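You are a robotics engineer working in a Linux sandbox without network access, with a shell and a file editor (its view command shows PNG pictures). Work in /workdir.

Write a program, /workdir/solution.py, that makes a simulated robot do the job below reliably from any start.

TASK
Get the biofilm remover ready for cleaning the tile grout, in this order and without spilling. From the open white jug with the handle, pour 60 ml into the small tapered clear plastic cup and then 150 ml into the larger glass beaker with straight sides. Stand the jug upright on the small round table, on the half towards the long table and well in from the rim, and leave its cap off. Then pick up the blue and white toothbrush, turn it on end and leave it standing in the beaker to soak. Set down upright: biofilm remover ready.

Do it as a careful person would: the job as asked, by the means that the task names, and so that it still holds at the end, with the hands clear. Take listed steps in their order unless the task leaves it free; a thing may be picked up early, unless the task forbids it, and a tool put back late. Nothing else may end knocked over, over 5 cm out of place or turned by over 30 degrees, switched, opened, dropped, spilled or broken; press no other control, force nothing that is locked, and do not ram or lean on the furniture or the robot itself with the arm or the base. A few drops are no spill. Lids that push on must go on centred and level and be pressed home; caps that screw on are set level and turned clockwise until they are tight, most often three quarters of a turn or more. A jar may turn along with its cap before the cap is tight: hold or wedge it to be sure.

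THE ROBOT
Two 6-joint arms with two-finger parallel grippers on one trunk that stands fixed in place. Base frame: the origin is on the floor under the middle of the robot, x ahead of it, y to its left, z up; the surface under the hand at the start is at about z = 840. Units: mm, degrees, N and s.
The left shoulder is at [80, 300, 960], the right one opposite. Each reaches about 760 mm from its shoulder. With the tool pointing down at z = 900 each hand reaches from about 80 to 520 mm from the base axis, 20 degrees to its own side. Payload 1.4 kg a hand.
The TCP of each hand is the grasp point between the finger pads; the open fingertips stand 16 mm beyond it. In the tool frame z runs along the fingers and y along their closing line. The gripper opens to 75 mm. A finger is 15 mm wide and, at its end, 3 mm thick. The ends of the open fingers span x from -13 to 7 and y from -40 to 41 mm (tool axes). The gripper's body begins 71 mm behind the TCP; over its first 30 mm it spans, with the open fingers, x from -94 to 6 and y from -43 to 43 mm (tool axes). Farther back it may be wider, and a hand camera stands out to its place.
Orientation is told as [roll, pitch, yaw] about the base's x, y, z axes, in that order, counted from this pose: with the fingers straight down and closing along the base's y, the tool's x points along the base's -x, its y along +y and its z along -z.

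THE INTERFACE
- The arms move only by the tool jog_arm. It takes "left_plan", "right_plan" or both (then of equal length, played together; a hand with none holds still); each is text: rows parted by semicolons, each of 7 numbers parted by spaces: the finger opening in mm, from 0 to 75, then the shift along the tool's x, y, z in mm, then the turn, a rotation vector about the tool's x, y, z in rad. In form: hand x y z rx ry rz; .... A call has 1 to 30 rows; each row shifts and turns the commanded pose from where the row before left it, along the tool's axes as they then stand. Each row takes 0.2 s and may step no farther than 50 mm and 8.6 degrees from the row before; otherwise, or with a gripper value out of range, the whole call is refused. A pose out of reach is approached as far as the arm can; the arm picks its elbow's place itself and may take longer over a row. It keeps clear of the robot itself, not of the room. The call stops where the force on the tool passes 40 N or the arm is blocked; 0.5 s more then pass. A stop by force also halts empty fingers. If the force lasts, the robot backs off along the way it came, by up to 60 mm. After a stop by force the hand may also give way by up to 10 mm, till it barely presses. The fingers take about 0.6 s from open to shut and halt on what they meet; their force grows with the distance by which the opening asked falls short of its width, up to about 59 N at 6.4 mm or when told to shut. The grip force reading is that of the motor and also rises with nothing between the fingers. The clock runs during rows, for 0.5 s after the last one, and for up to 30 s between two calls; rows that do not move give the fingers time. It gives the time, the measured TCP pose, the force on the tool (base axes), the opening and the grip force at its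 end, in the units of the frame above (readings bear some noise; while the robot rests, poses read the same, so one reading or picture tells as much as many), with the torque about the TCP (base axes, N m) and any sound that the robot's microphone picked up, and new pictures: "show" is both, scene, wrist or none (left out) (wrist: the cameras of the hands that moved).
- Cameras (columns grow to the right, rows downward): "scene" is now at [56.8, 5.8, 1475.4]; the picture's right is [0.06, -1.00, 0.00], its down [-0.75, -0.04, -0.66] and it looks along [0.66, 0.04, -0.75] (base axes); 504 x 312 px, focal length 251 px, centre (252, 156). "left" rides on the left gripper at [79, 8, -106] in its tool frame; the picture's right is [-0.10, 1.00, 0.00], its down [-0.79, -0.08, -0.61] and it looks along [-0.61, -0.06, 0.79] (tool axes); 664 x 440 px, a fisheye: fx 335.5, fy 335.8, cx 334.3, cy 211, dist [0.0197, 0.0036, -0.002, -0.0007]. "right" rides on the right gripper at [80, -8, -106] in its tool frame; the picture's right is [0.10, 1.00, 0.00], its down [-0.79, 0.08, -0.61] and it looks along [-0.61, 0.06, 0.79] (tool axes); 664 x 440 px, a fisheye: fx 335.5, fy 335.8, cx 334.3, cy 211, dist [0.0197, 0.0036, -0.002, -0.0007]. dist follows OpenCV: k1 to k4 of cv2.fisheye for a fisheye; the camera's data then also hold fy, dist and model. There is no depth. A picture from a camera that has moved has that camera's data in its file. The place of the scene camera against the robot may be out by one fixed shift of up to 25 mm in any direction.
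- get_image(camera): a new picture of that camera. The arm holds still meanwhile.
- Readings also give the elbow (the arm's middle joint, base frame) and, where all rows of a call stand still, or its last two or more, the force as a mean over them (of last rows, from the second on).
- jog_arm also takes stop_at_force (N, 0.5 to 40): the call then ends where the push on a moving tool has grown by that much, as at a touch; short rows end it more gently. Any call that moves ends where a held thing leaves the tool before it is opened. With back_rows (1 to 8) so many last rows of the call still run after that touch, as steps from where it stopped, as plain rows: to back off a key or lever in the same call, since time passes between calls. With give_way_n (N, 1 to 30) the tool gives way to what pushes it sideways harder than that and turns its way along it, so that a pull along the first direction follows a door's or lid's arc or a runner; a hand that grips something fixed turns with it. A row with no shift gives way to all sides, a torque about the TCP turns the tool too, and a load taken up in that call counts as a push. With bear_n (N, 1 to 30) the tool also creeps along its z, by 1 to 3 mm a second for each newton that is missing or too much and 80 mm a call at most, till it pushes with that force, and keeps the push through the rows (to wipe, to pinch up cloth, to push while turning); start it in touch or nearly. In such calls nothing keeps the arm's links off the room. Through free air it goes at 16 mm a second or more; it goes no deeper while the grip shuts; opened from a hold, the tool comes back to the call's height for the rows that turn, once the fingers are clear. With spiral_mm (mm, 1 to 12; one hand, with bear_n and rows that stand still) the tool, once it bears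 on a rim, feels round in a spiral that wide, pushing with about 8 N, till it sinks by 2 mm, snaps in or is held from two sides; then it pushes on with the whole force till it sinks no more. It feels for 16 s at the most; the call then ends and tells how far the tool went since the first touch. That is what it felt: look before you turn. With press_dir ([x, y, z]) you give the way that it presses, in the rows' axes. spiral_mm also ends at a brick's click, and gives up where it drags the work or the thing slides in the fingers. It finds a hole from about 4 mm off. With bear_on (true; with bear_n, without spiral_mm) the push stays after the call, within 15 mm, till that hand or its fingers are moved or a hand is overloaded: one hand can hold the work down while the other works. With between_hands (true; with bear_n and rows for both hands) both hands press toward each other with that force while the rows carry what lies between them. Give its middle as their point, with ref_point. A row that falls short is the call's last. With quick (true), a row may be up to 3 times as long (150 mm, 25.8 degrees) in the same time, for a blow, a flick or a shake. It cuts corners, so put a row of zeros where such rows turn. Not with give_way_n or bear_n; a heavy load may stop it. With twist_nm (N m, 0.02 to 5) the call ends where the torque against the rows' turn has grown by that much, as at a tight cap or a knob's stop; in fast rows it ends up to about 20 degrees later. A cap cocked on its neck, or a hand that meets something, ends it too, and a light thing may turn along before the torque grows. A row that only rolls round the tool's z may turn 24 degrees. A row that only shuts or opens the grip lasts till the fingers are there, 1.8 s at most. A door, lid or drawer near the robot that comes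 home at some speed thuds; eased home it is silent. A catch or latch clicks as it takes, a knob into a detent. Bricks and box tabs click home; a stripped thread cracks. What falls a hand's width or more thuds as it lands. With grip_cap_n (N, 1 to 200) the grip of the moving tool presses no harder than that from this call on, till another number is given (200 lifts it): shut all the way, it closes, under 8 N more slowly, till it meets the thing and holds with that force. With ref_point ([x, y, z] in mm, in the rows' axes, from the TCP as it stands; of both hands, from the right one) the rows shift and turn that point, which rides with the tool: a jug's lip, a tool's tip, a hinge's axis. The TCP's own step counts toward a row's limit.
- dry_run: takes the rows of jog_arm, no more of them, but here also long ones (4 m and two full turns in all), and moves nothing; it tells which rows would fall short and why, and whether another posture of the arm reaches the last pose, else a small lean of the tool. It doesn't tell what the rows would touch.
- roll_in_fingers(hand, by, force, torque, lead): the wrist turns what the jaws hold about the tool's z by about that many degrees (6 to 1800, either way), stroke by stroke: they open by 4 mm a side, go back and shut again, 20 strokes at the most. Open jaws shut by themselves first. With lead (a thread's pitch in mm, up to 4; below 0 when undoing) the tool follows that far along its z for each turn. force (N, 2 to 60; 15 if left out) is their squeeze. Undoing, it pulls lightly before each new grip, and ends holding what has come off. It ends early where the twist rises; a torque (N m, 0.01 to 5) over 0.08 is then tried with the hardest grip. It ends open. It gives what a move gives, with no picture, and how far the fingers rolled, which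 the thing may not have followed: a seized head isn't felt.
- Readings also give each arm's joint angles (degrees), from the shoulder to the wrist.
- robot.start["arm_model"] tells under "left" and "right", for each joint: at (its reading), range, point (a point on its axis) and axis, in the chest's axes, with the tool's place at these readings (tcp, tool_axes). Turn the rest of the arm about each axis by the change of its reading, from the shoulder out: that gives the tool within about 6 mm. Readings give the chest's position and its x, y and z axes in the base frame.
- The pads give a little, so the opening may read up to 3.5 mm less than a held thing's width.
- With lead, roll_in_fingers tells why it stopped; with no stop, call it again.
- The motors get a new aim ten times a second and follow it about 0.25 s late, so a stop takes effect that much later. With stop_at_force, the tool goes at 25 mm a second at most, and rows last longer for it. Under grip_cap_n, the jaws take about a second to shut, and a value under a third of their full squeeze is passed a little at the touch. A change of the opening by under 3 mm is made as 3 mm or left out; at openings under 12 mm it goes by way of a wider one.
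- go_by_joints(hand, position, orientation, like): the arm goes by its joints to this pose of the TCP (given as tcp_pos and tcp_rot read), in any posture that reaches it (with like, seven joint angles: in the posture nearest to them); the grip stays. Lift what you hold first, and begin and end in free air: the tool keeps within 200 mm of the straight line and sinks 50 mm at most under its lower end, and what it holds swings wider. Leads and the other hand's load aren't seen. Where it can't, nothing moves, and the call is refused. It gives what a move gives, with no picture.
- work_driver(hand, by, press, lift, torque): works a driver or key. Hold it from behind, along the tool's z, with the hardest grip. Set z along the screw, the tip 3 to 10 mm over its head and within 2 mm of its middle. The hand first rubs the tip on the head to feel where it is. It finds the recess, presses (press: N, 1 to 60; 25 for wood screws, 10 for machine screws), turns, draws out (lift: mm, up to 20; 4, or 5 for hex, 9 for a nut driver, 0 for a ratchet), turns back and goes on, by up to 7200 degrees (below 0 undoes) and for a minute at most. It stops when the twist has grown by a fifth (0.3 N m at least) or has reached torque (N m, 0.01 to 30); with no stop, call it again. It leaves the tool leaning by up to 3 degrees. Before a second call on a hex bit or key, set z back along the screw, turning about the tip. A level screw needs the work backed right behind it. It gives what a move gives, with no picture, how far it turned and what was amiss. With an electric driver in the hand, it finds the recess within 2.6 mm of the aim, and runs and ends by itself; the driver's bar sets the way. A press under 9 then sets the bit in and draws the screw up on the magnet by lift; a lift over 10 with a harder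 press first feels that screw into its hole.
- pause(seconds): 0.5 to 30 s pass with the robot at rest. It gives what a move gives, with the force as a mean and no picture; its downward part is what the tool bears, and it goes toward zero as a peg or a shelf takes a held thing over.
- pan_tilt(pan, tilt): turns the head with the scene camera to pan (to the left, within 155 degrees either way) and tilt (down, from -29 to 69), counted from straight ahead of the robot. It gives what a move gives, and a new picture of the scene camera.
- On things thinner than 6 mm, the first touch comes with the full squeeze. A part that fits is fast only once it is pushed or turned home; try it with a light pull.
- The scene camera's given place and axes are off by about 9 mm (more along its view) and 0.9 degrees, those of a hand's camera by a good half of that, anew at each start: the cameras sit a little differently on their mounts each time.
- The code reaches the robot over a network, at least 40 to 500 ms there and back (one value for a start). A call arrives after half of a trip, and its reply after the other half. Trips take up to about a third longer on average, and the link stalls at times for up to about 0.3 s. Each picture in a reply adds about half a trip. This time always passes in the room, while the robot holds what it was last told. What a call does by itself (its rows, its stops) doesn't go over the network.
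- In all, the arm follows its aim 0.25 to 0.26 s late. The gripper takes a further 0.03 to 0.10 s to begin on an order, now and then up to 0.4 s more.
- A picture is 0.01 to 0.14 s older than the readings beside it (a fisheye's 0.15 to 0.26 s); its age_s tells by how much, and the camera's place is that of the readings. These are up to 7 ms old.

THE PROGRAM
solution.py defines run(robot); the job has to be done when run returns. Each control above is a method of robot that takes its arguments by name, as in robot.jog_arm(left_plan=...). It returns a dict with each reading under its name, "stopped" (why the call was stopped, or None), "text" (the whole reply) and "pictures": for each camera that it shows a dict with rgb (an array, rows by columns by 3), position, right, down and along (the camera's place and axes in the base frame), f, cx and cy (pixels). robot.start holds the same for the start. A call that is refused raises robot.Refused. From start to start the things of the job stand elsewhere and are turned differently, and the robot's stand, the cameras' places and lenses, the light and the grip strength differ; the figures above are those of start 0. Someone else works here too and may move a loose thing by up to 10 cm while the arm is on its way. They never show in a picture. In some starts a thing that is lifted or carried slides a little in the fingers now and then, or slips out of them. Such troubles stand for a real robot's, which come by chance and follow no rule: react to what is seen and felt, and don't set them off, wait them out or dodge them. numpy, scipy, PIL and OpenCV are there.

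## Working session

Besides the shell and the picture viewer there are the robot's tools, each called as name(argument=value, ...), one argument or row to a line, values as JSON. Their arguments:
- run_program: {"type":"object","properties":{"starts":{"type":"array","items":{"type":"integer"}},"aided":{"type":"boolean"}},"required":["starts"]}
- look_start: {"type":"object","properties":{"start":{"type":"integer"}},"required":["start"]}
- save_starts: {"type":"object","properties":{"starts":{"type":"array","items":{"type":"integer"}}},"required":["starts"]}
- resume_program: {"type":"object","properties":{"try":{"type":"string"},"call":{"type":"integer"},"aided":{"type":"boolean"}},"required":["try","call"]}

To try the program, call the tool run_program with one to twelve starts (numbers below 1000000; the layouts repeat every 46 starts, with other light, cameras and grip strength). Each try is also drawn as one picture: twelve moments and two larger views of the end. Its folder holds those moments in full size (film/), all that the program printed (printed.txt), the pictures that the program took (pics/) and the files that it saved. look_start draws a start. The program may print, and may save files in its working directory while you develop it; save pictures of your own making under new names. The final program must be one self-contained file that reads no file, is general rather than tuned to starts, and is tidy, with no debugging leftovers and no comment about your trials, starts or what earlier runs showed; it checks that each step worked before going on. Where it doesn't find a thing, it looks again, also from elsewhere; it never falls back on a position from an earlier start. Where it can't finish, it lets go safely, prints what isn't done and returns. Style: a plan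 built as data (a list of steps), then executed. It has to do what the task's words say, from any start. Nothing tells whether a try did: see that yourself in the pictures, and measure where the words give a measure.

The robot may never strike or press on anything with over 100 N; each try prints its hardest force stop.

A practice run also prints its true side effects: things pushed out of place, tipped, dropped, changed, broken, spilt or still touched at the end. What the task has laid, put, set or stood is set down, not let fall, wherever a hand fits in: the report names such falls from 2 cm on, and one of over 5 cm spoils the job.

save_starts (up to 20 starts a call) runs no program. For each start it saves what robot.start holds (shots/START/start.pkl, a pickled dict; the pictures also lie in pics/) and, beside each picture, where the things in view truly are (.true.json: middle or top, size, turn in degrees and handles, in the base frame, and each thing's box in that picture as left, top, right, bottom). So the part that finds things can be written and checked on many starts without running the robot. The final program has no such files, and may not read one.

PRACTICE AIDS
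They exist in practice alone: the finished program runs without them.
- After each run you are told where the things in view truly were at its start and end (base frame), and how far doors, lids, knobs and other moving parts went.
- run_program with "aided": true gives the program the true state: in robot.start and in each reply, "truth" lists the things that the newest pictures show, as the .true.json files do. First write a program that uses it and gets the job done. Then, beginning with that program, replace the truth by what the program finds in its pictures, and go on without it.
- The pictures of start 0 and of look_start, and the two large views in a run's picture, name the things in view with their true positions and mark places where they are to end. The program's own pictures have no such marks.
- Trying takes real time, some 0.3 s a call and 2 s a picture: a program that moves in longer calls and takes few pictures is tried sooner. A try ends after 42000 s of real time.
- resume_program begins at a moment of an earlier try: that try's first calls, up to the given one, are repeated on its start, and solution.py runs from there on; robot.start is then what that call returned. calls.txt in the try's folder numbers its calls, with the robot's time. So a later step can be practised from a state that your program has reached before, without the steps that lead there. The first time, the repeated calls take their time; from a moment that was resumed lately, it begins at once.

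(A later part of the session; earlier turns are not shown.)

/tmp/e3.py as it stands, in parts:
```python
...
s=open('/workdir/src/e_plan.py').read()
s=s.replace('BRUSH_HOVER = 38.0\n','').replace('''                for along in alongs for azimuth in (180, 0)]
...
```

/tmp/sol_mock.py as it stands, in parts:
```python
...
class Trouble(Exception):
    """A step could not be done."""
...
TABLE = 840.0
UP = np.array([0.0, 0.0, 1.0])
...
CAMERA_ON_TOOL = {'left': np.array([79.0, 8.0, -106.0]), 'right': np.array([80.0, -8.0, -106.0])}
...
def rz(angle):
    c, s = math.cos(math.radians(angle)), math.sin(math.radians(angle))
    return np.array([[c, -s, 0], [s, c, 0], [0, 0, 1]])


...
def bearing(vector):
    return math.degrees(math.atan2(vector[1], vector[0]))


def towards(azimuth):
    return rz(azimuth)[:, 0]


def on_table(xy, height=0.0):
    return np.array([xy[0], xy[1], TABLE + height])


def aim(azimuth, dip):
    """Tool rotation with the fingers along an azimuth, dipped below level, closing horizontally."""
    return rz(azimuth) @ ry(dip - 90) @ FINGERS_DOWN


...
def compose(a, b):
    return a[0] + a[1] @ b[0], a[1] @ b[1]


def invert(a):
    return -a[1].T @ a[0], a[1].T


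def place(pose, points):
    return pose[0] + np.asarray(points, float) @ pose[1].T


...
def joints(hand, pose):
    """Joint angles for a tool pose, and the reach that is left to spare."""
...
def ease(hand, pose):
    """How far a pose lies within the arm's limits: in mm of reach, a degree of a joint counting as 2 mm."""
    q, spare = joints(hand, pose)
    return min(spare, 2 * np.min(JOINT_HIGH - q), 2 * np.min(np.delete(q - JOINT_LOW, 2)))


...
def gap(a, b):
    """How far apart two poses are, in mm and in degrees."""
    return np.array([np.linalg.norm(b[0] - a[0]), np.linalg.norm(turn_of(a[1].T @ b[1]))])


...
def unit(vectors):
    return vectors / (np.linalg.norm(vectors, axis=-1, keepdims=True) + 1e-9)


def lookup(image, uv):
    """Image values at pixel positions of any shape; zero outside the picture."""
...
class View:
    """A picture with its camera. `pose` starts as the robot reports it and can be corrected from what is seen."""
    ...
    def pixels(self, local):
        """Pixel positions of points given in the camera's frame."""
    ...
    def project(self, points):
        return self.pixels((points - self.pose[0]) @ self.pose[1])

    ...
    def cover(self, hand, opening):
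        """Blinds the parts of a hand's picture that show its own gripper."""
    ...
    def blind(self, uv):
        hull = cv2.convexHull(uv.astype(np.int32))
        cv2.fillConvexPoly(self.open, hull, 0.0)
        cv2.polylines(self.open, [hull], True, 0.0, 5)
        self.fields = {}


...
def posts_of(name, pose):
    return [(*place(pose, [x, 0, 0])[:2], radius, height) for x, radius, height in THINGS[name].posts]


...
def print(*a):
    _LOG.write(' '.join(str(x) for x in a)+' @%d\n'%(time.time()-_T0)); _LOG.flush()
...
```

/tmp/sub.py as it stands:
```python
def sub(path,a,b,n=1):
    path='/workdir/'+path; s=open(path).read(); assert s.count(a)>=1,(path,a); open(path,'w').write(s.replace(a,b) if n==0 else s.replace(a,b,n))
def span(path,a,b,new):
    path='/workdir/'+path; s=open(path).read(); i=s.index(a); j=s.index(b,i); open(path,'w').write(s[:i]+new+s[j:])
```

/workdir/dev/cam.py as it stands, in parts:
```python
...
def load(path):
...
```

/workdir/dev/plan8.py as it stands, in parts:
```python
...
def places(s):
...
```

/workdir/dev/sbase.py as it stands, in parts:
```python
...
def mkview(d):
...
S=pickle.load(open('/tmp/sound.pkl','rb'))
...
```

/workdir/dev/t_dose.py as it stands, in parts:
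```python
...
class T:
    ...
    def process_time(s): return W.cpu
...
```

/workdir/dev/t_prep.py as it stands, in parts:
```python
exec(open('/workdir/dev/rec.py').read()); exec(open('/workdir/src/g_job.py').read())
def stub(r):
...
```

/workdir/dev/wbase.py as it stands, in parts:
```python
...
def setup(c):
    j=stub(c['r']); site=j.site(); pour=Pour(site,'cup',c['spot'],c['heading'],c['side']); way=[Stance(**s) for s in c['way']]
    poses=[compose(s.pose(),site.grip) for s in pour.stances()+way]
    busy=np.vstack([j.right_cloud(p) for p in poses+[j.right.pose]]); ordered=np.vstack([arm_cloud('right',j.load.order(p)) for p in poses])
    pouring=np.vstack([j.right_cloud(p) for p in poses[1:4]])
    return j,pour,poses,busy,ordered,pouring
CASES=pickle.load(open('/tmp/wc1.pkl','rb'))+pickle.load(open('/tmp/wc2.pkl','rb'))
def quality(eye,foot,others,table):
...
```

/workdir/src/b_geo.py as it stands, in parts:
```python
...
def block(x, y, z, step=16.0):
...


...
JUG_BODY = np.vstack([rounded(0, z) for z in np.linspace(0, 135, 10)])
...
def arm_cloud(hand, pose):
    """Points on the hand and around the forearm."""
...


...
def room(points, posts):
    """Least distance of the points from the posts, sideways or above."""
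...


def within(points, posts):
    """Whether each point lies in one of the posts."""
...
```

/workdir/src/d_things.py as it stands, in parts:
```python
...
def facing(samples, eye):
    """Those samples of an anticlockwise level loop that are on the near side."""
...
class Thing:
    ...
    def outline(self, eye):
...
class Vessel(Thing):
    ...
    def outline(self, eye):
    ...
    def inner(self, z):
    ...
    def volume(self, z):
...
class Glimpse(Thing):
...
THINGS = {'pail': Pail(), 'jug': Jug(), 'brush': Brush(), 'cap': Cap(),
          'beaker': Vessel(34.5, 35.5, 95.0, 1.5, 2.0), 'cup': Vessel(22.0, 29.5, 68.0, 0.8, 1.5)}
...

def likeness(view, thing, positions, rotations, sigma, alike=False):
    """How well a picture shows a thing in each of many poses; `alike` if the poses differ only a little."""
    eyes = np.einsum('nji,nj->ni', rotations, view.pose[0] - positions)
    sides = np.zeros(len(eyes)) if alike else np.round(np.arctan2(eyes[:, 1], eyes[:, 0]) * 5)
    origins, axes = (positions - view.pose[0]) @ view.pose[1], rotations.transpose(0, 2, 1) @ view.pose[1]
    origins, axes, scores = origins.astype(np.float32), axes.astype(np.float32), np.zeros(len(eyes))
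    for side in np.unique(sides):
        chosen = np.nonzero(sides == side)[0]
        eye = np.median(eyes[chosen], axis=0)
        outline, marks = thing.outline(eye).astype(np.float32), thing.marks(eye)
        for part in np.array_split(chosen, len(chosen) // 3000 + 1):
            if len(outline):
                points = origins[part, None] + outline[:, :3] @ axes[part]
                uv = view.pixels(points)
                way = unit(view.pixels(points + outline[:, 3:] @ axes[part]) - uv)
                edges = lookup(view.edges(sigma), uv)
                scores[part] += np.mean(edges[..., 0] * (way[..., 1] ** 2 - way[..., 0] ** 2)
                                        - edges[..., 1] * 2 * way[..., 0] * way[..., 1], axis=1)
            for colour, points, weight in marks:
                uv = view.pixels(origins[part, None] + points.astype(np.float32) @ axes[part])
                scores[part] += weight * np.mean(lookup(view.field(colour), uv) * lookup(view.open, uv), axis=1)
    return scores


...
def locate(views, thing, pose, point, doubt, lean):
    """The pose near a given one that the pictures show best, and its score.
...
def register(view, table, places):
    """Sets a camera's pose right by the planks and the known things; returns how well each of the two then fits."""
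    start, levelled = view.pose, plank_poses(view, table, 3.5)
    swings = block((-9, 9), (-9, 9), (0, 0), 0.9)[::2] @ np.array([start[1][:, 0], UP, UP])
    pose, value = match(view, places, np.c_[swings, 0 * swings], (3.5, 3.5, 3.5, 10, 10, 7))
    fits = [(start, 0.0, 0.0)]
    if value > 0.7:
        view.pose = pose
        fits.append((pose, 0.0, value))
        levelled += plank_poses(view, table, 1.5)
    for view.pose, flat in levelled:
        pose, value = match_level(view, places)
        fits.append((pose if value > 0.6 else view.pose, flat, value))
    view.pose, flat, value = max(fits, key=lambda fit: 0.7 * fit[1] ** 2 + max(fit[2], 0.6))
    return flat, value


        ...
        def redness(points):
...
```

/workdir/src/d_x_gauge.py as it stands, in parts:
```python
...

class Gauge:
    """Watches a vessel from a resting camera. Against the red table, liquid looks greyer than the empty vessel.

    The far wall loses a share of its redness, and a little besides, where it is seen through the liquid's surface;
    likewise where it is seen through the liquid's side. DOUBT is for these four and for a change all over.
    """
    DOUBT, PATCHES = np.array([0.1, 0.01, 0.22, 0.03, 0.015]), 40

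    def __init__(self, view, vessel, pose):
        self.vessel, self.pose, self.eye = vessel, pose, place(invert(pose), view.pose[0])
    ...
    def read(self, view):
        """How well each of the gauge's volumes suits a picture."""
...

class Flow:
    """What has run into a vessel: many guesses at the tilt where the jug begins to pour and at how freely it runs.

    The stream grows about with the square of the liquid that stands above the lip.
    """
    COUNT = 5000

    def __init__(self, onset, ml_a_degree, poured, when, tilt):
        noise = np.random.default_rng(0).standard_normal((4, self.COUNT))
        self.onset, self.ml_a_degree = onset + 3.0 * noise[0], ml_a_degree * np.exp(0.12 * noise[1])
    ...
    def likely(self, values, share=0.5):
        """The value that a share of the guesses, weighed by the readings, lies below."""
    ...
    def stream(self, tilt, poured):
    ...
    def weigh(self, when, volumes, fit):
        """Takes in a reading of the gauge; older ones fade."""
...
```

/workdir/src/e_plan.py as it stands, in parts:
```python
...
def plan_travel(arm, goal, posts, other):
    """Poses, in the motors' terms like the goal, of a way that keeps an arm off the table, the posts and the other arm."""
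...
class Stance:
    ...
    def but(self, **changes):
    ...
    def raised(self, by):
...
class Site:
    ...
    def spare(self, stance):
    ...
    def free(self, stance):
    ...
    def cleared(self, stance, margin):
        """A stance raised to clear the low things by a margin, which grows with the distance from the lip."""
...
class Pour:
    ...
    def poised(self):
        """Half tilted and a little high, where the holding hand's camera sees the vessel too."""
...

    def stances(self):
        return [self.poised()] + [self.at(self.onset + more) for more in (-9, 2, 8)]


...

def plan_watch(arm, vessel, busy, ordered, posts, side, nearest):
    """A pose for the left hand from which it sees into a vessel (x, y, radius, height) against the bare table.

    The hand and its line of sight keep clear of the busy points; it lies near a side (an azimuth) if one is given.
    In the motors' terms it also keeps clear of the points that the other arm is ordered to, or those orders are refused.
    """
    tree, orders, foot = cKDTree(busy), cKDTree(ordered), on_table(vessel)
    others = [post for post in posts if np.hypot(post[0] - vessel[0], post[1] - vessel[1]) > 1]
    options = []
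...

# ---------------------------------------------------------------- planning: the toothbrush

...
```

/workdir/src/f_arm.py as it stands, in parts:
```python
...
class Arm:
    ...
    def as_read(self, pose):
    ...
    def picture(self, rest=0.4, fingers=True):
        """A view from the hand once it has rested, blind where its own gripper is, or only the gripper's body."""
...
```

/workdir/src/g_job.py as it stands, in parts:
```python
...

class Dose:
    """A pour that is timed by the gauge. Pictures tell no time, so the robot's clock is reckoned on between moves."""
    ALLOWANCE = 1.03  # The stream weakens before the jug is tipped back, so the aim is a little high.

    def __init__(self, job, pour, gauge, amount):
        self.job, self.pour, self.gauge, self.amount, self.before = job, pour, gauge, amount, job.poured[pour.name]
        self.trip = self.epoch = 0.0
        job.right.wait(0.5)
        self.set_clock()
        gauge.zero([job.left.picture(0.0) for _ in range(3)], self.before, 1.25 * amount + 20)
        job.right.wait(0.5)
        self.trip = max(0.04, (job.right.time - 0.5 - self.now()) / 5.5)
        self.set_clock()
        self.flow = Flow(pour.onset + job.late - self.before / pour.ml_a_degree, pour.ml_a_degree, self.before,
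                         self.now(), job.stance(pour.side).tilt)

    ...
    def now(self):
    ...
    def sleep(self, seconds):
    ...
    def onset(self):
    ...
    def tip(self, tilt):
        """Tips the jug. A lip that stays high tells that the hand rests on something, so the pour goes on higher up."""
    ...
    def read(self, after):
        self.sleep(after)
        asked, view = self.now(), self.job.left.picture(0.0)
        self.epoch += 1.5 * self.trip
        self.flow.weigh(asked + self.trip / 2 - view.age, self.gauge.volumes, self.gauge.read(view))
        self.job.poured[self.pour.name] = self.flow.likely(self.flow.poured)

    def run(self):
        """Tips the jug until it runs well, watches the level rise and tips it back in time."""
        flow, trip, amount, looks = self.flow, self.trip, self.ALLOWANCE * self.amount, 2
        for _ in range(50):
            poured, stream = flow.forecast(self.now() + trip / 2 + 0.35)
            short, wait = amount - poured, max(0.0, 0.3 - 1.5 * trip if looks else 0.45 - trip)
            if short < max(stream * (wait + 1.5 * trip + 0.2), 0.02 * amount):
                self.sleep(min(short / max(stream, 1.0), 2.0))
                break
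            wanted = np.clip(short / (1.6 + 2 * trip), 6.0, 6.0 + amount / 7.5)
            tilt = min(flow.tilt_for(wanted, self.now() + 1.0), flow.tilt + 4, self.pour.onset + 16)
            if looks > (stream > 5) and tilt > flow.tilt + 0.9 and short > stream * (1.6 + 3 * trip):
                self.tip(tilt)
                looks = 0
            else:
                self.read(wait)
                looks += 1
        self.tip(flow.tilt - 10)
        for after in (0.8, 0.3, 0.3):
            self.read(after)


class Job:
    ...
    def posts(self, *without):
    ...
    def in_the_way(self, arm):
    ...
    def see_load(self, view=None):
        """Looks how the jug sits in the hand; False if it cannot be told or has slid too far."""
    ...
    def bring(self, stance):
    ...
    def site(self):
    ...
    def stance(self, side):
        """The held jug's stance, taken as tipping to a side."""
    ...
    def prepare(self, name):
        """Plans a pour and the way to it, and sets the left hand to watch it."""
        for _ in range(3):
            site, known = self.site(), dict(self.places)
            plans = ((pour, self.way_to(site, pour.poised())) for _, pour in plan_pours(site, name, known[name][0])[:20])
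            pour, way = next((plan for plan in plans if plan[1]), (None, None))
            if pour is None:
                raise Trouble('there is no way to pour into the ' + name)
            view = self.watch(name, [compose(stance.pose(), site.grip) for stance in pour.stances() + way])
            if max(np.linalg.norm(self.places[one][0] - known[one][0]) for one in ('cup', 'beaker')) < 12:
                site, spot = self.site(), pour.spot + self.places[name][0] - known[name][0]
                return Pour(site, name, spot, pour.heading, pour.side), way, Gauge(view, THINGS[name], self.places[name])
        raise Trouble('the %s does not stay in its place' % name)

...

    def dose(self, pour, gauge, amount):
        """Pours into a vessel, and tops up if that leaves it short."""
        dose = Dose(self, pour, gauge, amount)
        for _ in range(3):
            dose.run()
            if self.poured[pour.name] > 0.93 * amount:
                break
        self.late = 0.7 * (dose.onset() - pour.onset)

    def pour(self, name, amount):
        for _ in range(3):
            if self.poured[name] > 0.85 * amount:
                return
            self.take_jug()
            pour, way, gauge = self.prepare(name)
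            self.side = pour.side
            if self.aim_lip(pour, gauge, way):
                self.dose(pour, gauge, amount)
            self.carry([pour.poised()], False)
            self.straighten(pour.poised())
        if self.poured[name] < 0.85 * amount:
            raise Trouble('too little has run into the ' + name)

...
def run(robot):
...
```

View /workdir/dev/g.png

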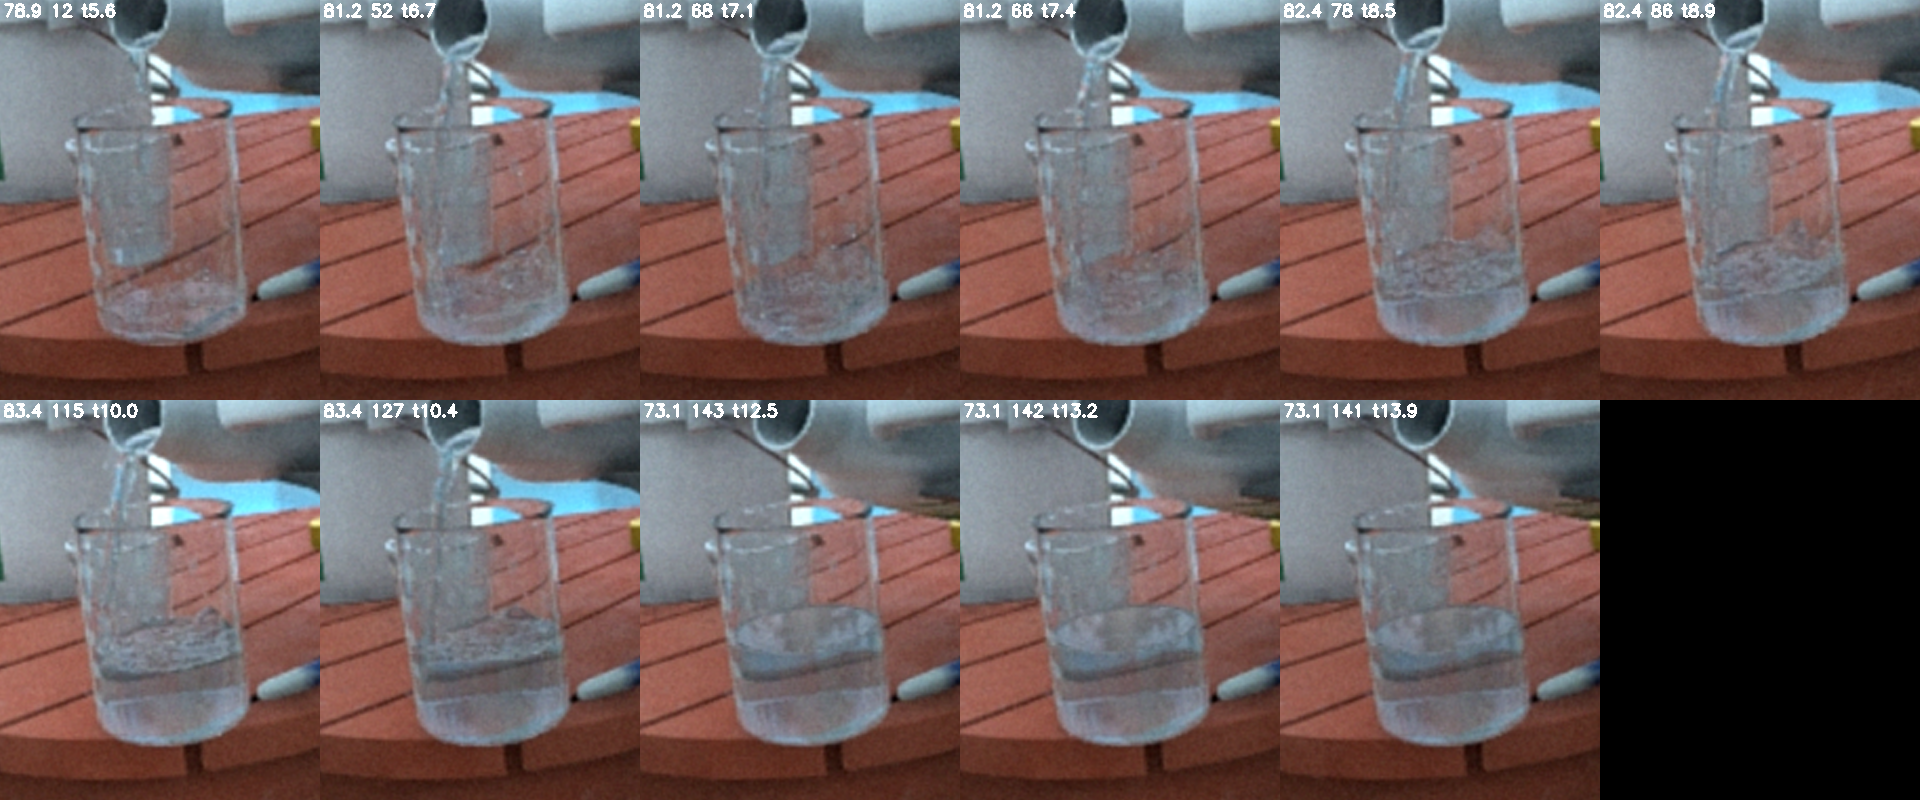

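```bash
cd /workdir; python3 - <<'E'
exec(open('/tmp/sub.py').read())
# --- sounding
sub('src/d_x_gauge.py','''class Flow:
''','''def sound(view, vessel, pose):
    """The volume in a vessel by one close picture, from the edge round the surface and the grey within it; or None."""
    pose, value = locate([view], vessel, pose, vessel.height / 2 * UP, 6.0, 1.2)
    eye, high = place(invert(pose), view.pose[0]), np.arange(vessel.floor + 4, 0.8 * vessel.height, 0.25)[:, None, None]
    far, near = 180 + np.arange(-66, 67, 4), np.arange(-58, 59, 4)

    def arc(asides, above=0.0):
        ways = np.array([towards(bearing(eye) + aside) for aside in asides])
        return place(pose, vessel.inner(high) * ways + (high + above) * UP)

    def shown(points):
        return lookup(view.open, view.project(points)) > 0.9

    def mean(values, points):
        return np.sum(values * shown(points), axis=1) / (shown(points).sum(1) + 3)

    step = np.mean([Gauge.redness(view, arc(far, off)) - Gauge.redness(view, arc(far, -off)) for off in (1.2, 2.4, 3.6)], 0)
    scores = 6 * mean(step, arc(far, 3.6))
    for asides in (far, near):
        scores += mean(edge_along(view, view.project(arc(asides)), view.project(arc(asides + 1)), 1.0), arc(asides))
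    best = np.argmax(scores)
    rival = scores[np.abs(high.ravel() - high[best, 0, 0]) > 3.5].max()
    parts = (arc(far)[best], place(pose, facing(vessel.base, eye)[:, :3]), place(pose, vessel.rim[:, :3]))
    if value > 0.3 and scores[best] > max(1.0, 1.5 * rival) and np.all([shown(part).mean() for part in parts] > LEAST_SHOWN):
        return float(vessel.volume(high[best, 0, 0]))
    return None


class Flow:
''')
sub('src/d_x_gauge.py','''class Gauge:
''','''LEAST_SHOWN = np.array([0.12, 0.35, 0.1])  # Of the surface's far edge, the foot's near edge and the rim.


class Gauge:
''')
sub('src/d_things.py','''                uv = view.pixels(points)
                way = unit(view.pixels(points + outline[:, 3:] @ axes[part]) - uv)
                edges = lookup(view.edges(sigma), uv)
                scores[part] += np.mean(edges[..., 0] * (way[..., 1] ** 2 - way[..., 0] ** 2)
                                        - edges[..., 1] * 2 * way[..., 0] * way[..., 1], axis=1)
''','''                onward = points + outline[:, 3:] @ axes[part]
                scores[part] += edge_along(view, view.pixels(points), view.pixels(onward), sigma).mean(1)
''')
sub('src/d_things.py','''def likeness(''','''def edge_along(view, uv, onward, sigma):
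    """How clearly an edge runs from each pixel position towards another."""
    way, edges = unit(onward - uv), lookup(view.edges(sigma), uv)
    return edges[..., 0] * (way[..., 1] ** 2 - way[..., 0] ** 2) - edges[..., 1] * 2 * way[..., 0] * way[..., 1]


def likeness(''')
sub('src/d_things.py','''np.array([start[1][:, 0], UP, UP])''','''np.array([unit(np.cross(start[1][:, 2], UP)), UP, UP])''')
E
cat > dev/t_sound3.py <<'E'
exec(open('/workdir/dev/sbase.py').read())
for name in('cup','beaker'):
  out=[]
  for o in S:
    if o['name']==name:
        v=mkview(o['view']); ves=THINGS[name]; t=time.process_time(); r=sound(v,ves,o['known']); p=o['pose']; eye=place(invert(p),v.pose[0])
        foot=(lookup(v.open,v.project(place(p,facing(ves.base,eye)[:,:3])))>.9).mean(); rim=(lookup(v.open,v.project(place(p,ves.rim[:,:3])))>.9).mean()
        e=sound(mkview(o['before']),ves,o['known'])
        out.append('%s/%s %.0f>%s f%.1f r%.1f%s'%(o['run'][1:3],o['run'][9:],o['est'],r and round(r),foot,rim,'' if e is None else ' EMPTY READS %.0f'%e))
  print(' | '.join(out),'cpu %.1f'%(time.process_time()-t))
E
python3 dev/t_sound3.py
cat > dev/t_peek.py <<'E'
exec(open('/workdir/dev/wbase.py').read())
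pic=pickle.load(open('/workdir/shots/0/start.pkl','rb')); tool0=(np.array(pic['right_tcp_pos']),rpy(pic['right_tcp_rot'])); v0=View(pic['pictures']['right']); mount=compose(invert(tool0),v0.pose)
def shown(j,stance,name):
    v=View(pic['pictures']['right']); jug=stance.pose(); v.pose=compose(compose(jug,j.load.grip),mount); v.cover('right',61); v.blind(v.project(place(jug,JUG_BODY)))
    ves=THINGS[name]; p=j.places[name]; eye=place(invert(p),v.pose[0]); z=36
    far=np.array([ves.inner(z)*towards(bearing(eye)+180+a)+z*UP for a in range(-66,67,6)])
    return '%d%d%d'%tuple(min(9,10*(lookup(v.open,v.project(place(p,x)))>.9).mean()) for x in (far,facing(ves.base,eye)[:,:3],ves.rim[:,:3]))
for c in CASES[::2]:
    j,pour,*_=setup(c); s=pour.poised(); site=pour.site
    alts=[s,s.raised(20),s.raised(40),s.but(lip=s.lip-25*towards(s.heading+90)).raised(10),site.cleared(s.but(tilt=30),15),s.but(lip=s.lip-40*towards(s.heading)).raised(10),s.but(lip=s.lip-40*towards(s.heading)).raised(30)]
    print(c['run'],c['side'],'lipz %.0f'%(s.lip[2]-TABLE),*[shown(j,a,'cup')+'(%d,%d)'%(site.free(a),site.spare(a)) for a in alts])
E
python3 dev/t_peek.py
```

```text
26/1 0>None f0.0 r0.1 | 26/12 71>45 f1.0 r1.0 | 26/19 65>None f0.4 r0.0 | 26/26 57>55 f1.0 r0.6 | 26/5 0>None f0.1 r0.0 | 27/1 65>67 f1.0 r0.7 | 27/16 59>58 f1.0 r0.6 | 27/34 59>57 f1.0 r0.5 | 27/44 63>62 f1.0 r0.4 | 27/6 58>58 f1.0 r0.5 | 32/101 62>None f0.7 r0.0 | 32/105 60>59 f0.7 r0.3 | 32/119 61>67 f0.7 r0.3 | 32/122 57>58 f0.5 r0.6 | 32/125 61>60 f0.8 r0.3 | 32/131 62>None f0.0 r0.0 | 32/135 64>58 f1.0 r1.0 | 32/92 61>55 f0.8 r0.3 | 32/94 62>60 f1.0 r0.6 | 32/95 58>55 f1.0 r0.6 | 32/99 62>55 f1.0 r0.7 | 33/200 71>44 f1.0 r0.5 | 33/204 67>21 f0.8 r0.3 | 33/208 58>60 f1.0 r0.5 | 33/212 69>44 f1.0 r0.9 | 33/216 56>56 f0.8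 r0.3 | 33/220 57>55 f0.6 r0.2 | 33/224 63>40 f1.0 r0.8 | 33/228 61>61 f1.0 r0.6 | 33/232 62>63 f1.0 r0.4 | 33/236 57>51 f1.0 r0.6 | 33/240 65>60 f1.0 r0.7 | 33/244 86>86 f0.8 r0.2 cpu 0.4
26/19 349>None f0.0 r0.6 | 26/26 232>None f0.9 r0.1 | 27/1 146>137 f1.0 r0.6 | 27/16 143>142 f1.0 r0.6 | 27/34 143>139 f1.0 r0.7 | 27/44 146>144 f0.5 r0.6 | 27/6 145>None f0.4 r0.5 | 32/101 145>143 f1.0 r0.4 | 32/105 149>151 f0.4 r0.6 | 32/119 148>154 f0.8 r0.4 | 32/122 152>154 f0.7 r0.6 | 32/125 153>155 f0.5 r0.5 | 32/131 156>156 f0.6 r0.4 | 32/135 153>150 f1.0 r0.6 | 32/92 150>159 f1.0 r0.5 | 32/94 152>144 f0.9 r1.0 | 32/95 141>117 f0.6 r0.3 | 32/99 151>150 f1.0 r0.5 | 33/200 147>142 f1.0 r0.6 EMPTY READS 254 | 33/204 154>154 f1.0 r0.6 | 33/208 150>142 f1.0 r0.8 | 33/212 151>147 f1.0 r0.7 | 33/216 149>148 f1.0 r0.6 | 33/220 143>139 f1.0 r0.5 | 33/224 149>148 f1.0 r0.6 | 33/228 150>152 f1.0 r0.5 | 33/232 151>149 f1.0 r0.4 EMPTY READS 252 | 33/236 153>151 f1.0 r0.6 | 33/240 152>None f0.1 r1.0 | 33/244 147>148 f0.7 r0.5 cpu 0.4
030_start50 90 lipz 177 996(16,89) 999(15,84) 999(15,78) 999(16,93) 995(16,83) 995(55,84) 996(55,84)
030_start69 65 lipz 176 261(20,61) 373(19,54) 594(16,47) 695(7,63) 121(25,72) 030(54,94) 040(49,86)
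030_start76 90 lipz 213 999(19,0) 999(16,-3) 939(11,-8) 999(12,18) 004(24,-12) 998(57,17) 979(52,12)
030_start82 65 lipz 176 483(23,49) 694(21,42) 875(20,35) 996(8,52) 303(36,59) 050(55,81) 272(53,74)
030_start85 90 lipz 197 999(11,1) 999(7,-2) 999(6,-6) 999(6,20) 946(18,0) 997(48,18) 999(46,14)
030_start88 75 lipz 177 694(12,29) 995(9,23) 996(6,16) 997(0,38) 423(14,35) 371(47,58) 493(45,51)
033_start200 75 lipz 177 995(19,124) 996(17,117) 999(12,109) 999(6,123) 695(23,124) 593(53,137) 794(50,137)
033_start208 75 lipz 177 996(17,79) 997(13,73) 999(10,66) 999(4,83) 795(19,80) 694(50,108) 995(48,104)
033_start216 65 lipz 176 160(14,66) 272(10,59) 383(9,51) 594(-1,70) 000(14,77) 000(45,97) 030(45,90)
033_start224 90 lipz 177 997(25,60) 999(20,55) 999(17,48) 999(17,73) 995(28,54) 995(61,68) 997(57,68)
033_start232 70 lipz 176 372(7,34) 493(6,28) 694(1,21) 795(-5,40) 102(11,42) 040(41,65) 050(37,58)
033_start240 90 lipz 177 996(31,118) 999(29,125) 999(27,126) 999(28,120) 995(37,130) 994(70,113) 996(68,122)
028_start17 90 lipz 177 998(17,88) 999(13,88) 999(11,88) 999(12,93) 996(19,93) 996(54,83) 998(52,83)
028_start22 80 lipz 177 996(14,105) 998(11,98) 999(10,90) 999(6,110) 895(15,104) 794(51,105) 996(50,105)
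028_start27 90 lipz 179 995(11,6) 998(7,2) 999(6,-2) 999(6,25) 735(13,3) 694(48,25) 995(46,20)
028_start36 60 lipz 176 151(21,44) 363(19,36) 454(17,28) 695(3,44) 000(34,58) 030(50,76) 040(48,68)
028_start41 90 lipz 177 995(25,89) 998(24,85) 999(19,80) 999(20,90) 795(29,84) 693(64,105) 995(60,113)
028_start44 70 lipz 176 483(26,37) 694(25,32) 895(23,26) 995(13,46) 312(40,44) 060(60,68) 271(58,62)
031_start50 90 lipz 177 997(16,88) 999(16,83) 999(16,77) 999(16,93) 995(17,83) 995(56,84) 997(56,84)
031_start58 85 lipz 177 995(19,81) 997(18,76) 999(18,69) 999(17,85) 795(19,83) 694(58,76) 995(58,76)
031_start70 85 lipz 177 794(18,83) 996(12,80) 997(9,75) 997(8,93) 544(20,82) 391(53,99) 593(50,99)
031_start79 90 lipz 194 999(14,0) 999(10,-4) 999(7,-8) 999(8,19) 507(13,-12) 996(51,14) 999(48,10)
031_start82 55 lipz 175 262(22,52) 373(21,44) 444(19,35) 695(4,50) 101(35,71) 030(50,84) 040(49,75)
031_start86 90 lipz 177 998(25,77) 999(20,77) 999(17,72) 999(17,81) 996(28,76) 996(61,71) 999(57,71)
032_start101 80 lipz 177 593(16,24) 895(14,20) 996(12,14) 996(8,38) 343(21,28) 170(53,51) 392(50,46)
032_start110 90 lipz 177 996(12,48) 999(12,42) 999(12,36) 999(13,63) 995(12,43) 995(52,55) 996(52,55)
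032_start122 85 lipz 198 998(26,8) 999(25,3) 999(21,-1) 999(20,25) 105(33,0) 995(65,28) 998(61,23)
032_start131 95 lipz 200 999(13,-3) 999(9,-7) 939(8,-11) 999(11,16) 935(21,-6) 996(50,11) 999(49,7)
032_start92 65 lipz 176 493(22,56) 694(20,48) 995(18,40) 996(8,56) 363(30,66) 170(55,88) 382(53,79)
032_start95 90 lipz 177 995(28,86) 996(27,84) 969(25,80) 999(25,89) 634(35,82) 593(67,80) 894(66,87)
```

```bash
cd /workdir; python3 - <<'E'
exec(open('/tmp/sub.py').read())
G='src/d_x_gauge.py'; J='src/g_job.py'; P='src/e_plan.py'
sub(G,'def sound(view, vessel, pose):','def sound(view, vessel, pose, most):')
sub(G,'''    eye, high = place(invert(pose), view.pose[0]), np.arange(vessel.floor + 4, 0.8 * vessel.height, 0.25)[:, None, None]
''','''    eye, levels = place(invert(pose), view.pose[0]), np.arange(vessel.floor + 4, vessel.height, 0.25)
    levels = levels[vessel.volume(levels) < most]
''')
sub(G,'''        return place(pose, vessel.inner(high) * ways + (high + above) * UP)''','''        return place(pose, vessel.inner(levels[:, None, None]) * ways + (levels[:, None, None] + above) * UP)''')
sub(G,'''np.abs(high.ravel() - high[best, 0, 0]) > 3.5''','''np.abs(levels - levels[best]) > 3.5''')
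sub(G,'''vessel.volume(high[best, 0, 0])''','''vessel.volume(levels[best])''')
s=open('/workdir/'+G).read()
s=s.rstrip('\n')+'''

    def settle(self, when, volume):
        """Keeps only the guesses that come nearest to a measured volume, and spreads them a little."""
        kept = np.resize(np.argsort(np.abs(self.volumes(when) - volume))[:self.COUNT // 50], self.COUNT)
        self.onset = self.onset[kept] + 0.2 * np.random.default_rng(0).standard_normal(self.COUNT)
        self.ml_a_degree, self.freeness, self.lag = self.ml_a_degree[kept], self.freeness[kept], self.lag[kept]
        self.poured, self.belief, self.time = np.full(self.COUNT, volume), np.zeros(self.COUNT), when
'''
open('/workdir/'+G,'w').write(s)

sub(J,'''    """A pour that is timed by the gauge. Pictures tell no time, so the robot's clock is reckoned on between moves."""
    ALLOWANCE = 1.03  # The stream weakens before the jug is tipped back, so the aim is a little high.
''','''    """A pour that is timed by the gauge, and once it has been measured, by what that tells of the stream.

    Pictures tell no time, so the robot's clock is reckoned on between moves.
    """
    ALLOWANCE = 1.03  # The stream weakens before the jug is tipped back, so the aim is a little high.
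''')
sub(J,'''        self.sleep(after)
        asked, view = self.now(), self.job.left.picture(0.0)
        self.epoch += 1.5 * self.trip
        self.flow.weigh(asked + self.trip / 2 - view.age, self.gauge.volumes, self.gauge.read(view))
        self.job.poured[self.pour.name] = self.flow.likely(self.flow.poured)
''','''        self.sleep(after)
        if self.gauge:
            asked, view = self.now(), self.job.left.picture(0.0)
            self.epoch += 1.5 * self.trip
            self.flow.weigh(asked + self.trip / 2 - view.age, self.gauge.volumes, self.gauge.read(view))
        else:
            self.sleep(self.trip)
        self.job.poured[self.pour.name] = self.flow.likely(self.flow.volumes(self.now()))

    def settle(self, volume):
        """Goes by a measured volume from now on; without the gauge the aim is a little low."""
        self.flow.settle(self.job.right.time, volume)
        self.job.poured[self.pour.name], self.gauge = volume, None
        self.goal = self.amount - 0.1 * (self.amount - volume)
''')
sub(J,'''        self.trip = self.epoch = 0.0
''','''        self.goal, self.trip, self.epoch = self.ALLOWANCE * amount, 0.0, 0.0
''')
sub(J,'''self.flow, self.trip, self.ALLOWANCE * self.amount, 2''','''self.flow, self.trip, self.goal, 2''')
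span(J,'''    def dose(self, pour, gauge, amount):''','''    def pour(self, name, amount):''','''    def measure(self, pour, amount):
        """What a vessel holds as the right hand's camera sees it past the jug, or None. A shortfall has to be seen twice."""
        name, volumes = pour.name, []
        for stance in pour.peeks():
            self.bring(stance)
            own, grip = self.right.picture(fingers=False), self.load.grip
            self.see_load(own)
            if gap(grip, self.load.grip)[0] < 5:
                self.load.grip = grip
            own.cover('right', self.right.width)
            own.blind(own.project(place(self.load.pose, JUG_BODY)))
            volume = sound(own, THINGS[name], self.places[name], amount + 50)
            volumes += [volume] if volume else []
            if len(volumes) > 1 or max(volumes, default=0) > ENOUGH * amount:
                return max(volumes)
        return None

    def dose(self, pour, gauge, amount):
        """Pours into a vessel, measures what it holds, and tops up if that is short."""
        dose = Dose(self, pour, gauge, amount)
        for again in range(3):
            if again:
                self.bring(pour.poised())
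                dose.tip(dose.flow.tilt)
            dose.run()
            if volume := self.measure(pour, amount):
                dose.settle(volume)
            if self.poured[pour.name] > ENOUGH * amount:
                break
        self.late = 0.7 * (dose.onset() - pour.onset)

''')
sub(J,'''class Dose:
''','''ENOUGH = 0.89  # A vessel that holds less than this share of its amount is topped up.


class Dose:
''')
sub(J,"for stance in pour.stances() + way])","for stance in pour.stances() + pour.peeks() + way])")
sub(P,'''    def stances(self):
''','''    def peeks(self):
        """Stances with more and more of the vessel showing past the jug."""
        poised = self.poised()
        return [poised.but(lip=poised.lip + more * (UP - 0.2 * towards(self.heading))) for more in (0, 26, 52)]

    def stances(self):
''')
span(P,'''def plan_watch(''','''# ---------------------------------------------------------------- planning: the toothbrush''','''def watching(eye, azimuth, dip, rolled):
    """Poses of the left hand with its camera on a spot, looking down along an azimuth; rolled over, it reaches farther."""
    if rolled:
        rots = [aim(azimuth + lead, 0) @ rz(90) for lead in (16, 23)]
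    else:
        rots = [aim(azimuth + askew, dip) for askew in (0, -7, 7)]
    return [(eye - rot @ CAMERA_ON_TOOL['left'], rot) for rot in rots]


def plan_watch(arm, vessel, busy, ordered, posts, side, nearest):
    """A pose for the left hand from which it sees into a vessel (x, y, radius, height), past other things and against the table.

    The hand and its line of sight keep clear of the busy points; it lies near a side (an azimuth) if one is given.
    In the motors' terms it also keeps clear of the points that the other arm is ordered to, or those orders are refused.
    """
    tree, orders, foot = cKDTree(busy), cKDTree(ordered), on_table(vessel)
    others = np.array([post for post in posts if np.hypot(post[0] - vessel[0], post[1] - vessel[1]) > 1])
    options = []
    for azimuth in range(70 if side is None else 80, 205, 5):
        astray = 0.0 if side is None else max(0.0, abs(azimuth - side) - 12)
        marks = foot + block((-0.7 * vessel[2],) * 2, (-16, 16), (18, 48))[::2] @ rz(azimuth).T
        for height in (110, 135, 160, 185, 210):
            for distance in range(nearest, 480, 12):
                eye = foot + distance * towards(azimuth) + height * UP
                dip = math.degrees(math.atan2(height, distance - vessel[2])) + 7
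                for rolled in [False] + [True] * (side is None and azimuth < 125):
                    poses = watching(eye, azimuth + 180, dip, rolled)
                    pose = next((pose for pose in poses if ease('left', arm.as_read(pose)) > 12), None)
                    if pose is not None:
                        rays = eye + (marks - eye)[:, None] * np.linspace(0.1, 1.5, 30)[:, None]
                        hidden = tree.query(rays[:, :16].reshape(-1, 3), distance_upper_bound=16)[0].min() < 15
                        before = within(rays[:, :19], others + [0, 0, 7, 7]).any(1).mean()
                        behind = within(rays[:, 19:], others).any(1).mean()
                        options.append((math.hypot(distance, height) + 4 * max(0, 42 - dip) + 8 * max(0, dip - 47) + 8 * astray
                                        + 300 * hidden + (130 if side else 600) * before + 200 * behind + 50 * rolled, pose))
    for _, pose in sorted(options, key=lambda one: one[0]):
        cloud = arm_cloud('left', pose)
        if (room(cloud, posts) > 25 and tree.query(cloud, distance_upper_bound=45)[0].min() > 40
                and orders.query(arm_cloud('left', arm.as_read(pose)), distance_upper_bound=45)[0].min() > 24):
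            return pose
    raise Trouble('the left hand has no place to watch from')


''')
E
grep -n "def span" -A8 /tmp/sub.py; grep -n "def pour\b\|def pour(" src/g_job.py; grep -n "planning: the toothbrush" src/e_plan.py
sed -i 's/pour.stances()+way/pour.stances()+pour.peeks()+way/' dev/wbase.py dev/t_prep.py
cat > dev/t_watch5.py <<'E'
exec(open('/workdir/dev/wbase.py').read())
for c in CASES[int(sys.argv[1])::2]:
    j,pour,poses,busy,ordered,pouring=setup(c); foot=j.places['cup'][0]; t=time.process_time()
    try: w=plan_watch(j.left,posts_of('cup',j.places['cup'])[0],busy,ordered,j.posts(),None,200)
    except Trouble: print(c['run'],'NO WATCH'); continue
    eye=place(w,CAMERA_ON_TOOL['left']); e=eye-foot; f,b=quality(eye,foot,j.posts('cup'),j.table); t=time.process_time()-t
    try: way=len(plan_travel(j.left,j.left.as_read(w),j.posts(),j.in_the_way(j.left)))
    except Trouble: way='NO WAY'
    print(c['run'],'az %.0f d %.0f h %.0f sight %.0f'%(bearing(e),np.hypot(*e[:2]),e[2],math.degrees(math.atan2(e[2]-35,np.hypot(*e[:2])))),'ROLL' if abs(w[1][2,1])>.7 else '    ','f%.0f b%.0f'%(10*f,10*b),'room %.0f'%room(arm_cloud('left',w),j.posts()),'q',joints('left',w)[0].round(),'way',way,'cpu %.1f'%t,flush=True)
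E
(python3 dev/t_watch5.py 0 > /tmp/a.txt & python3 dev/t_watch5.py 1 > /tmp/b.txt; wait); sort /tmp/a.txt /tmp/b.txt
```

```text
3:def span(path,a,b,new):
4-    path='/workdir/'+path; s=open(path).read(); i=s.index(a); j=s.index(b,i); open(path,'w').write(s[:i]+new+s[j:])
473:    def pour(self, name, amount):
343:# ---------------------------------------------------------------- planning: the toothbrush
028_start17 az 75 d 248 h 185 sight 31 ROLL f0 b0 room 35 q [ -8.  70.  41. -21.  81.  90.] way 21 cpu 2.3
028_start21 az 75 d 248 h 185 sight 31 ROLL f0 b0 room 35 q [ -7.  62.  58. -29.  75.  90.] way 17 cpu 2.7
028_start22 az 75 d 248 h 185 sight 31 ROLL f0 b0 room 32 q [-15.  77.  27. -14.  67.  90.] way 20 cpu 2.1
028_start25 az 75 d 248 h 185 sight 31 ROLL f0 b0 room 35 q [  1.  54.  72. -36.  83.  90.] way 21 cpu 2.4
028_start27 az 75 d 224 h 135 sight 24 ROLL f0 b2 room 25 q [ -1.  89.  14. -13.  81.  90.] way 19 cpu 2.5
028_start29 az 85 d 248 h 185 sight 31 ROLL f0 b0 room 38 q [ -5.  72.  37. -19.  74.  90.] way 19 cpu 1.6
028_start36 az 90 d 200 h 110 sight 21 ROLL f0 b2 room 26 q [ -8.  73.  52. -36.  66.  90.] way 27 cpu 2.1
028_start4 az 85 d 248 h 185 sight 31 ROLL f0 b0 room 29 q [-14.  67.  48. -25.  65.  90.] way 19 cpu 1.6
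028_start41 az 80 d 248 h 185 sight 31 ROLL f0 b0 room 32 q [ -9.  68.  45. -23.  68.  90.] way 18 cpu 2.3
028_start43 az 75 d 248 h 185 sight 31 ROLL f0 b0 room 37 q [-10.  64.  54. -27.  72.  90.] way 21 cpu 2.0
028_start44 az 90 d 200 h 135 sight 27 ROLL f0 b0 room 25 q [ -6.  63.  68. -41.  68.  90.] way 21 cpu 2.3
028_start7 az 70 d 248 h 185 sight 31 ROLL f0 b0 room 35 q [ -7.  67.  47. -24.  80.  90.] way 21 cpu 1.7
030_start50 az 85 d 248 h 185 sight 31 ROLL f0 b0 room 29 q [-15.  62.  56. -29.  64.  90.] way 18 cpu 2.4
030_start64 az 80 d 224 h 185 sight 34 ROLL f0 b1 room 29 q [-13.  67.  48. -25.  71.  90.] way 18 cpu 2.3
030_start69 az 80 d 236 h 135 sight 23 ROLL f0 b0 room 28 q [ -6.  68.  58. -36.  71.  90.] way 20 cpu 2.7
030_start70 az 75 d 248 h 185 sight 31 ROLL f0 b0 room 32 q [ -7.  67.  47. -24.  82.  90.] way 21 cpu 2.3
030_start76 az 135 d 368 h 210 sight 25      f0 b0 room 94 q [-5. 31. 61. 44. 30. 28.] way 1 cpu 2.7
030_start81 az 80 d 260 h 160 sight 26 ROLL f0 b0 room 27 q [  2.  59.  70. -38.  79.  90.] way 18 cpu 2.5
030_start82 az 90 d 200 h 110 sight 21 ROLL f0 b2 room 27 q [ -9.  77.  45. -32.  65.  90.] way 22 cpu 2.2
030_start84 az 80 d 248 h 185 sight 31 ROLL f0 b0 room 31 q [-12.  54.  73. -37.  72.  90.] way 19 cpu 2.3
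030_start85 az 85 d 224 h 135 sight 24 ROLL f0 b5 room 32 q [ -6.  73.  46. -29.  73.  90.] way 18 cpu 2.4
030_start86 az 75 d 248 h 185 sight 31 ROLL f0 b0 room 35 q [ -1.  58.  66. -33.  81.  90.] way 17 cpu 2.6
030_start88 az 90 d 236 h 185 sight 32 ROLL f0 b3 room 32 q [-12.  73.  36. -19.  62.  90.] way 16 cpu 1.8
030_start91 az 80 d 248 h 185 sight 31 ROLL f0 b0 room 32 q [ -5.  69.  44. -23.  79.  90.] way 19 cpu 2.3
031_start50 az 85 d 248 h 185 sight 31 ROLL f0 b0 room 29 q [-15.  62.  56. -29.  64.  90.] way 19 cpu 2.0
031_start55 az 90 d 212 h 135 sight 25 ROLL f0 b2 room 29 q [ -3.  76.  41. -27.  71.  90.] way 17 cpu 1.6
031_start58 az 75 d 248 h 185 sight 31 ROLL f0 b0 room 32 q [ -8.  68.  45. -23.  81.  90.] way 20 cpu 2.1
031_start64 az 80 d 224 h 185 sight 34 ROLL f0 b1 room 29 q [-13.  67.  48. -25.  71.  90.] way 18 cpu 1.8
031_start70 az 75 d 248 h 185 sight 31 ROLL f0 b0 room 31 q [ -7.  66.  49. -25.  82.  90.] way 21 cpu 1.8
031_start73 az 75 d 224 h 160 sight 29 ROLL f0 b1 room 28 q [ -1.  72.  43. -25.  81.  90.] way 18 cpu 2.1
031_start79 az 100 d 284 h 210 sight 32 ROLL f0 b3 room 29 q [ -3.  46.  81. -37.  61.  90.] way 18 cpu 1.5
031_start80 az 105 d 272 h 185 sight 29 ROLL f0 b0 room 32 q [ -2.  44.  91. -45.  57.  90.] way 20 cpu 1.7
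031_start82 az 90 d 200 h 110 sight 21 ROLL f0 b2 room 28 q [ -9.  77.  44. -32.  65.  90.] way 22 cpu 1.2
031_start85 az 85 d 224 h 160 sight 29 ROLL f0 b4 room 32 q [ -6.  72.  44. -25.  73.  90.] way 17 cpu 1.9
031_start86 az 75 d 248 h 185 sight 31 ROLL f0 b0 room 35 q [ -1.  58.  65. -33.  81.  90.] way 19 cpu 1.6
031_start91 az 80 d 248 h 185 sight 31 ROLL f0 b0 room 32 q [ -5.  69.  44. -23.  79.  90.] way 19 cpu 2.3
032_start101 az 90 d 224 h 160 sight 29 ROLL f0 b2 room 27 q [ -3.  70.  46. -27.  71.  90.] way 18 cpu 1.3
032_start105 az 90 d 236 h 160 sight 28 ROLL f0 b0 room 28 q [ -7.  68.  50. -29.  67.  90.] way 18 cpu 2.1
032_start110 az 80 d 248 h 185 sight 31 ROLL f0 b1 room 29 q [-11.  63.  56. -29.  66.  90.] way 18 cpu 1.4
032_start119 az 80 d 236 h 135 sight 23 ROLL f0 b3 room 32 q [  1.  74.  44. -29.  85.  90.] way 21 cpu 2.4
032_start122 az 105 d 284 h 210 sight 32 ROLL f0 b0 room 29 q [ -3.  41.  90. -41.  56.  90.] way 21 cpu 1.6
032_start125 az 90 d 224 h 185 sight 34 ROLL f0 b3 room 34 q [ -8.  61.  58. -30.  66.  90.] way 18 cpu 2.1
032_start131 az 95 d 272 h 210 sight 33 ROLL f0 b3 room 25 q [ -5.  50.  74. -34.  64.  90.] way 18 cpu 1.4
032_start135 az 75 d 248 h 185 sight 31 ROLL f0 b0 room 38 q [ -9.  70.  41. -21.  73.  90.] way 21 cpu 2.3
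032_start92 az 70 d 212 h 135 sight 25 ROLL f0 b0 room 30 q [ -6.  73.  48. -30.  81.  90.] way 19 cpu 1.7
032_start94 az 100 d 284 h 210 sight 32 ROLL f0 b3 room 43 q [ -8.  54.  67. -31.  56.  90.] way 18 cpu 1.9
032_start95 az 85 d 248 h 185 sight 31 ROLL f0 b0 room 41 q [ -5.  61.  60. -31.  74.  90.] way 22 cpu 1.3
032_start99 az 70 d 248 h 185 sight 31 ROLL f0 b0 room 35 q [ -6.  67.  47. -24.  81.  90.] way 21 cpu 2.3
033_start200 az 75 d 248 h 185 sight 31 ROLL f0 b0 room 35 q [-14.  68.  45. -23.  68.  90.] way 18 cpu 2.2
033_start204 az 80 d 212 h 185 sight 35 ROLL f0 b1 room 32 q [ -9.  68.  46. -24.  75.  90.] way 17 cpu 2.3
033_start208 az 75 d 248 h 185 sight 31 ROLL f0 b0 room 34 q [ -8.  68.  44. -23.  81.  90.] way 21 cpu 2.2
033_start212 az 75 d 248 h 185 sight 31 ROLL f0 b0 room 32 q [ -9.  73.  36. -18.  80.  90.] way 19 cpu 2.4
033_start216 az 90 d 224 h 185 sight 34 ROLL f0 b2 room 32 q [-13.  71.  39. -20.  61.  90.] way 16 cpu 1.7
033_start220 az 90 d 200 h 110 sight 21 ROLL f0 b2 room 27 q [ -9.  75.  48. -33.  65.  90.] way 18 cpu 2.0
033_start224 az 75 d 248 h 185 sight 31 ROLL f0 b0 room 35 q [  0.  59.  64. -32.  82.  90.] way 19 cpu 2.5
033_start228 az 95 d 224 h 160 sight 29 ROLL f0 b0 room 34 q [ -5.  55.  78. -42.  64.  90.] way 17 cpu 2.3
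033_start232 az 90 d 236 h 185 sight 32 ROLL f0 b2 room 32 q [ -9.  71.  39. -20.  65.  90.] way 18 cpu 1.7
033_start236 az 95 d 224 h 185 sight 34 ROLL f0 b0 room 35 q [-10.  68.  46. -23.  59.  90.] way 18 cpu 1.9
033_start240 az 120 d 236 h 160 sight 28      f0 b0 room 30 q [-17.  40.  57.  46.  29.  34.] way 1 cpu 2.5
033_start244 az 90 d 236 h 185 sight 32 ROLL f0 b2 room 34 q [-12.  68.  46. -24.  62.  90.] way 19 cpu 2.0
```

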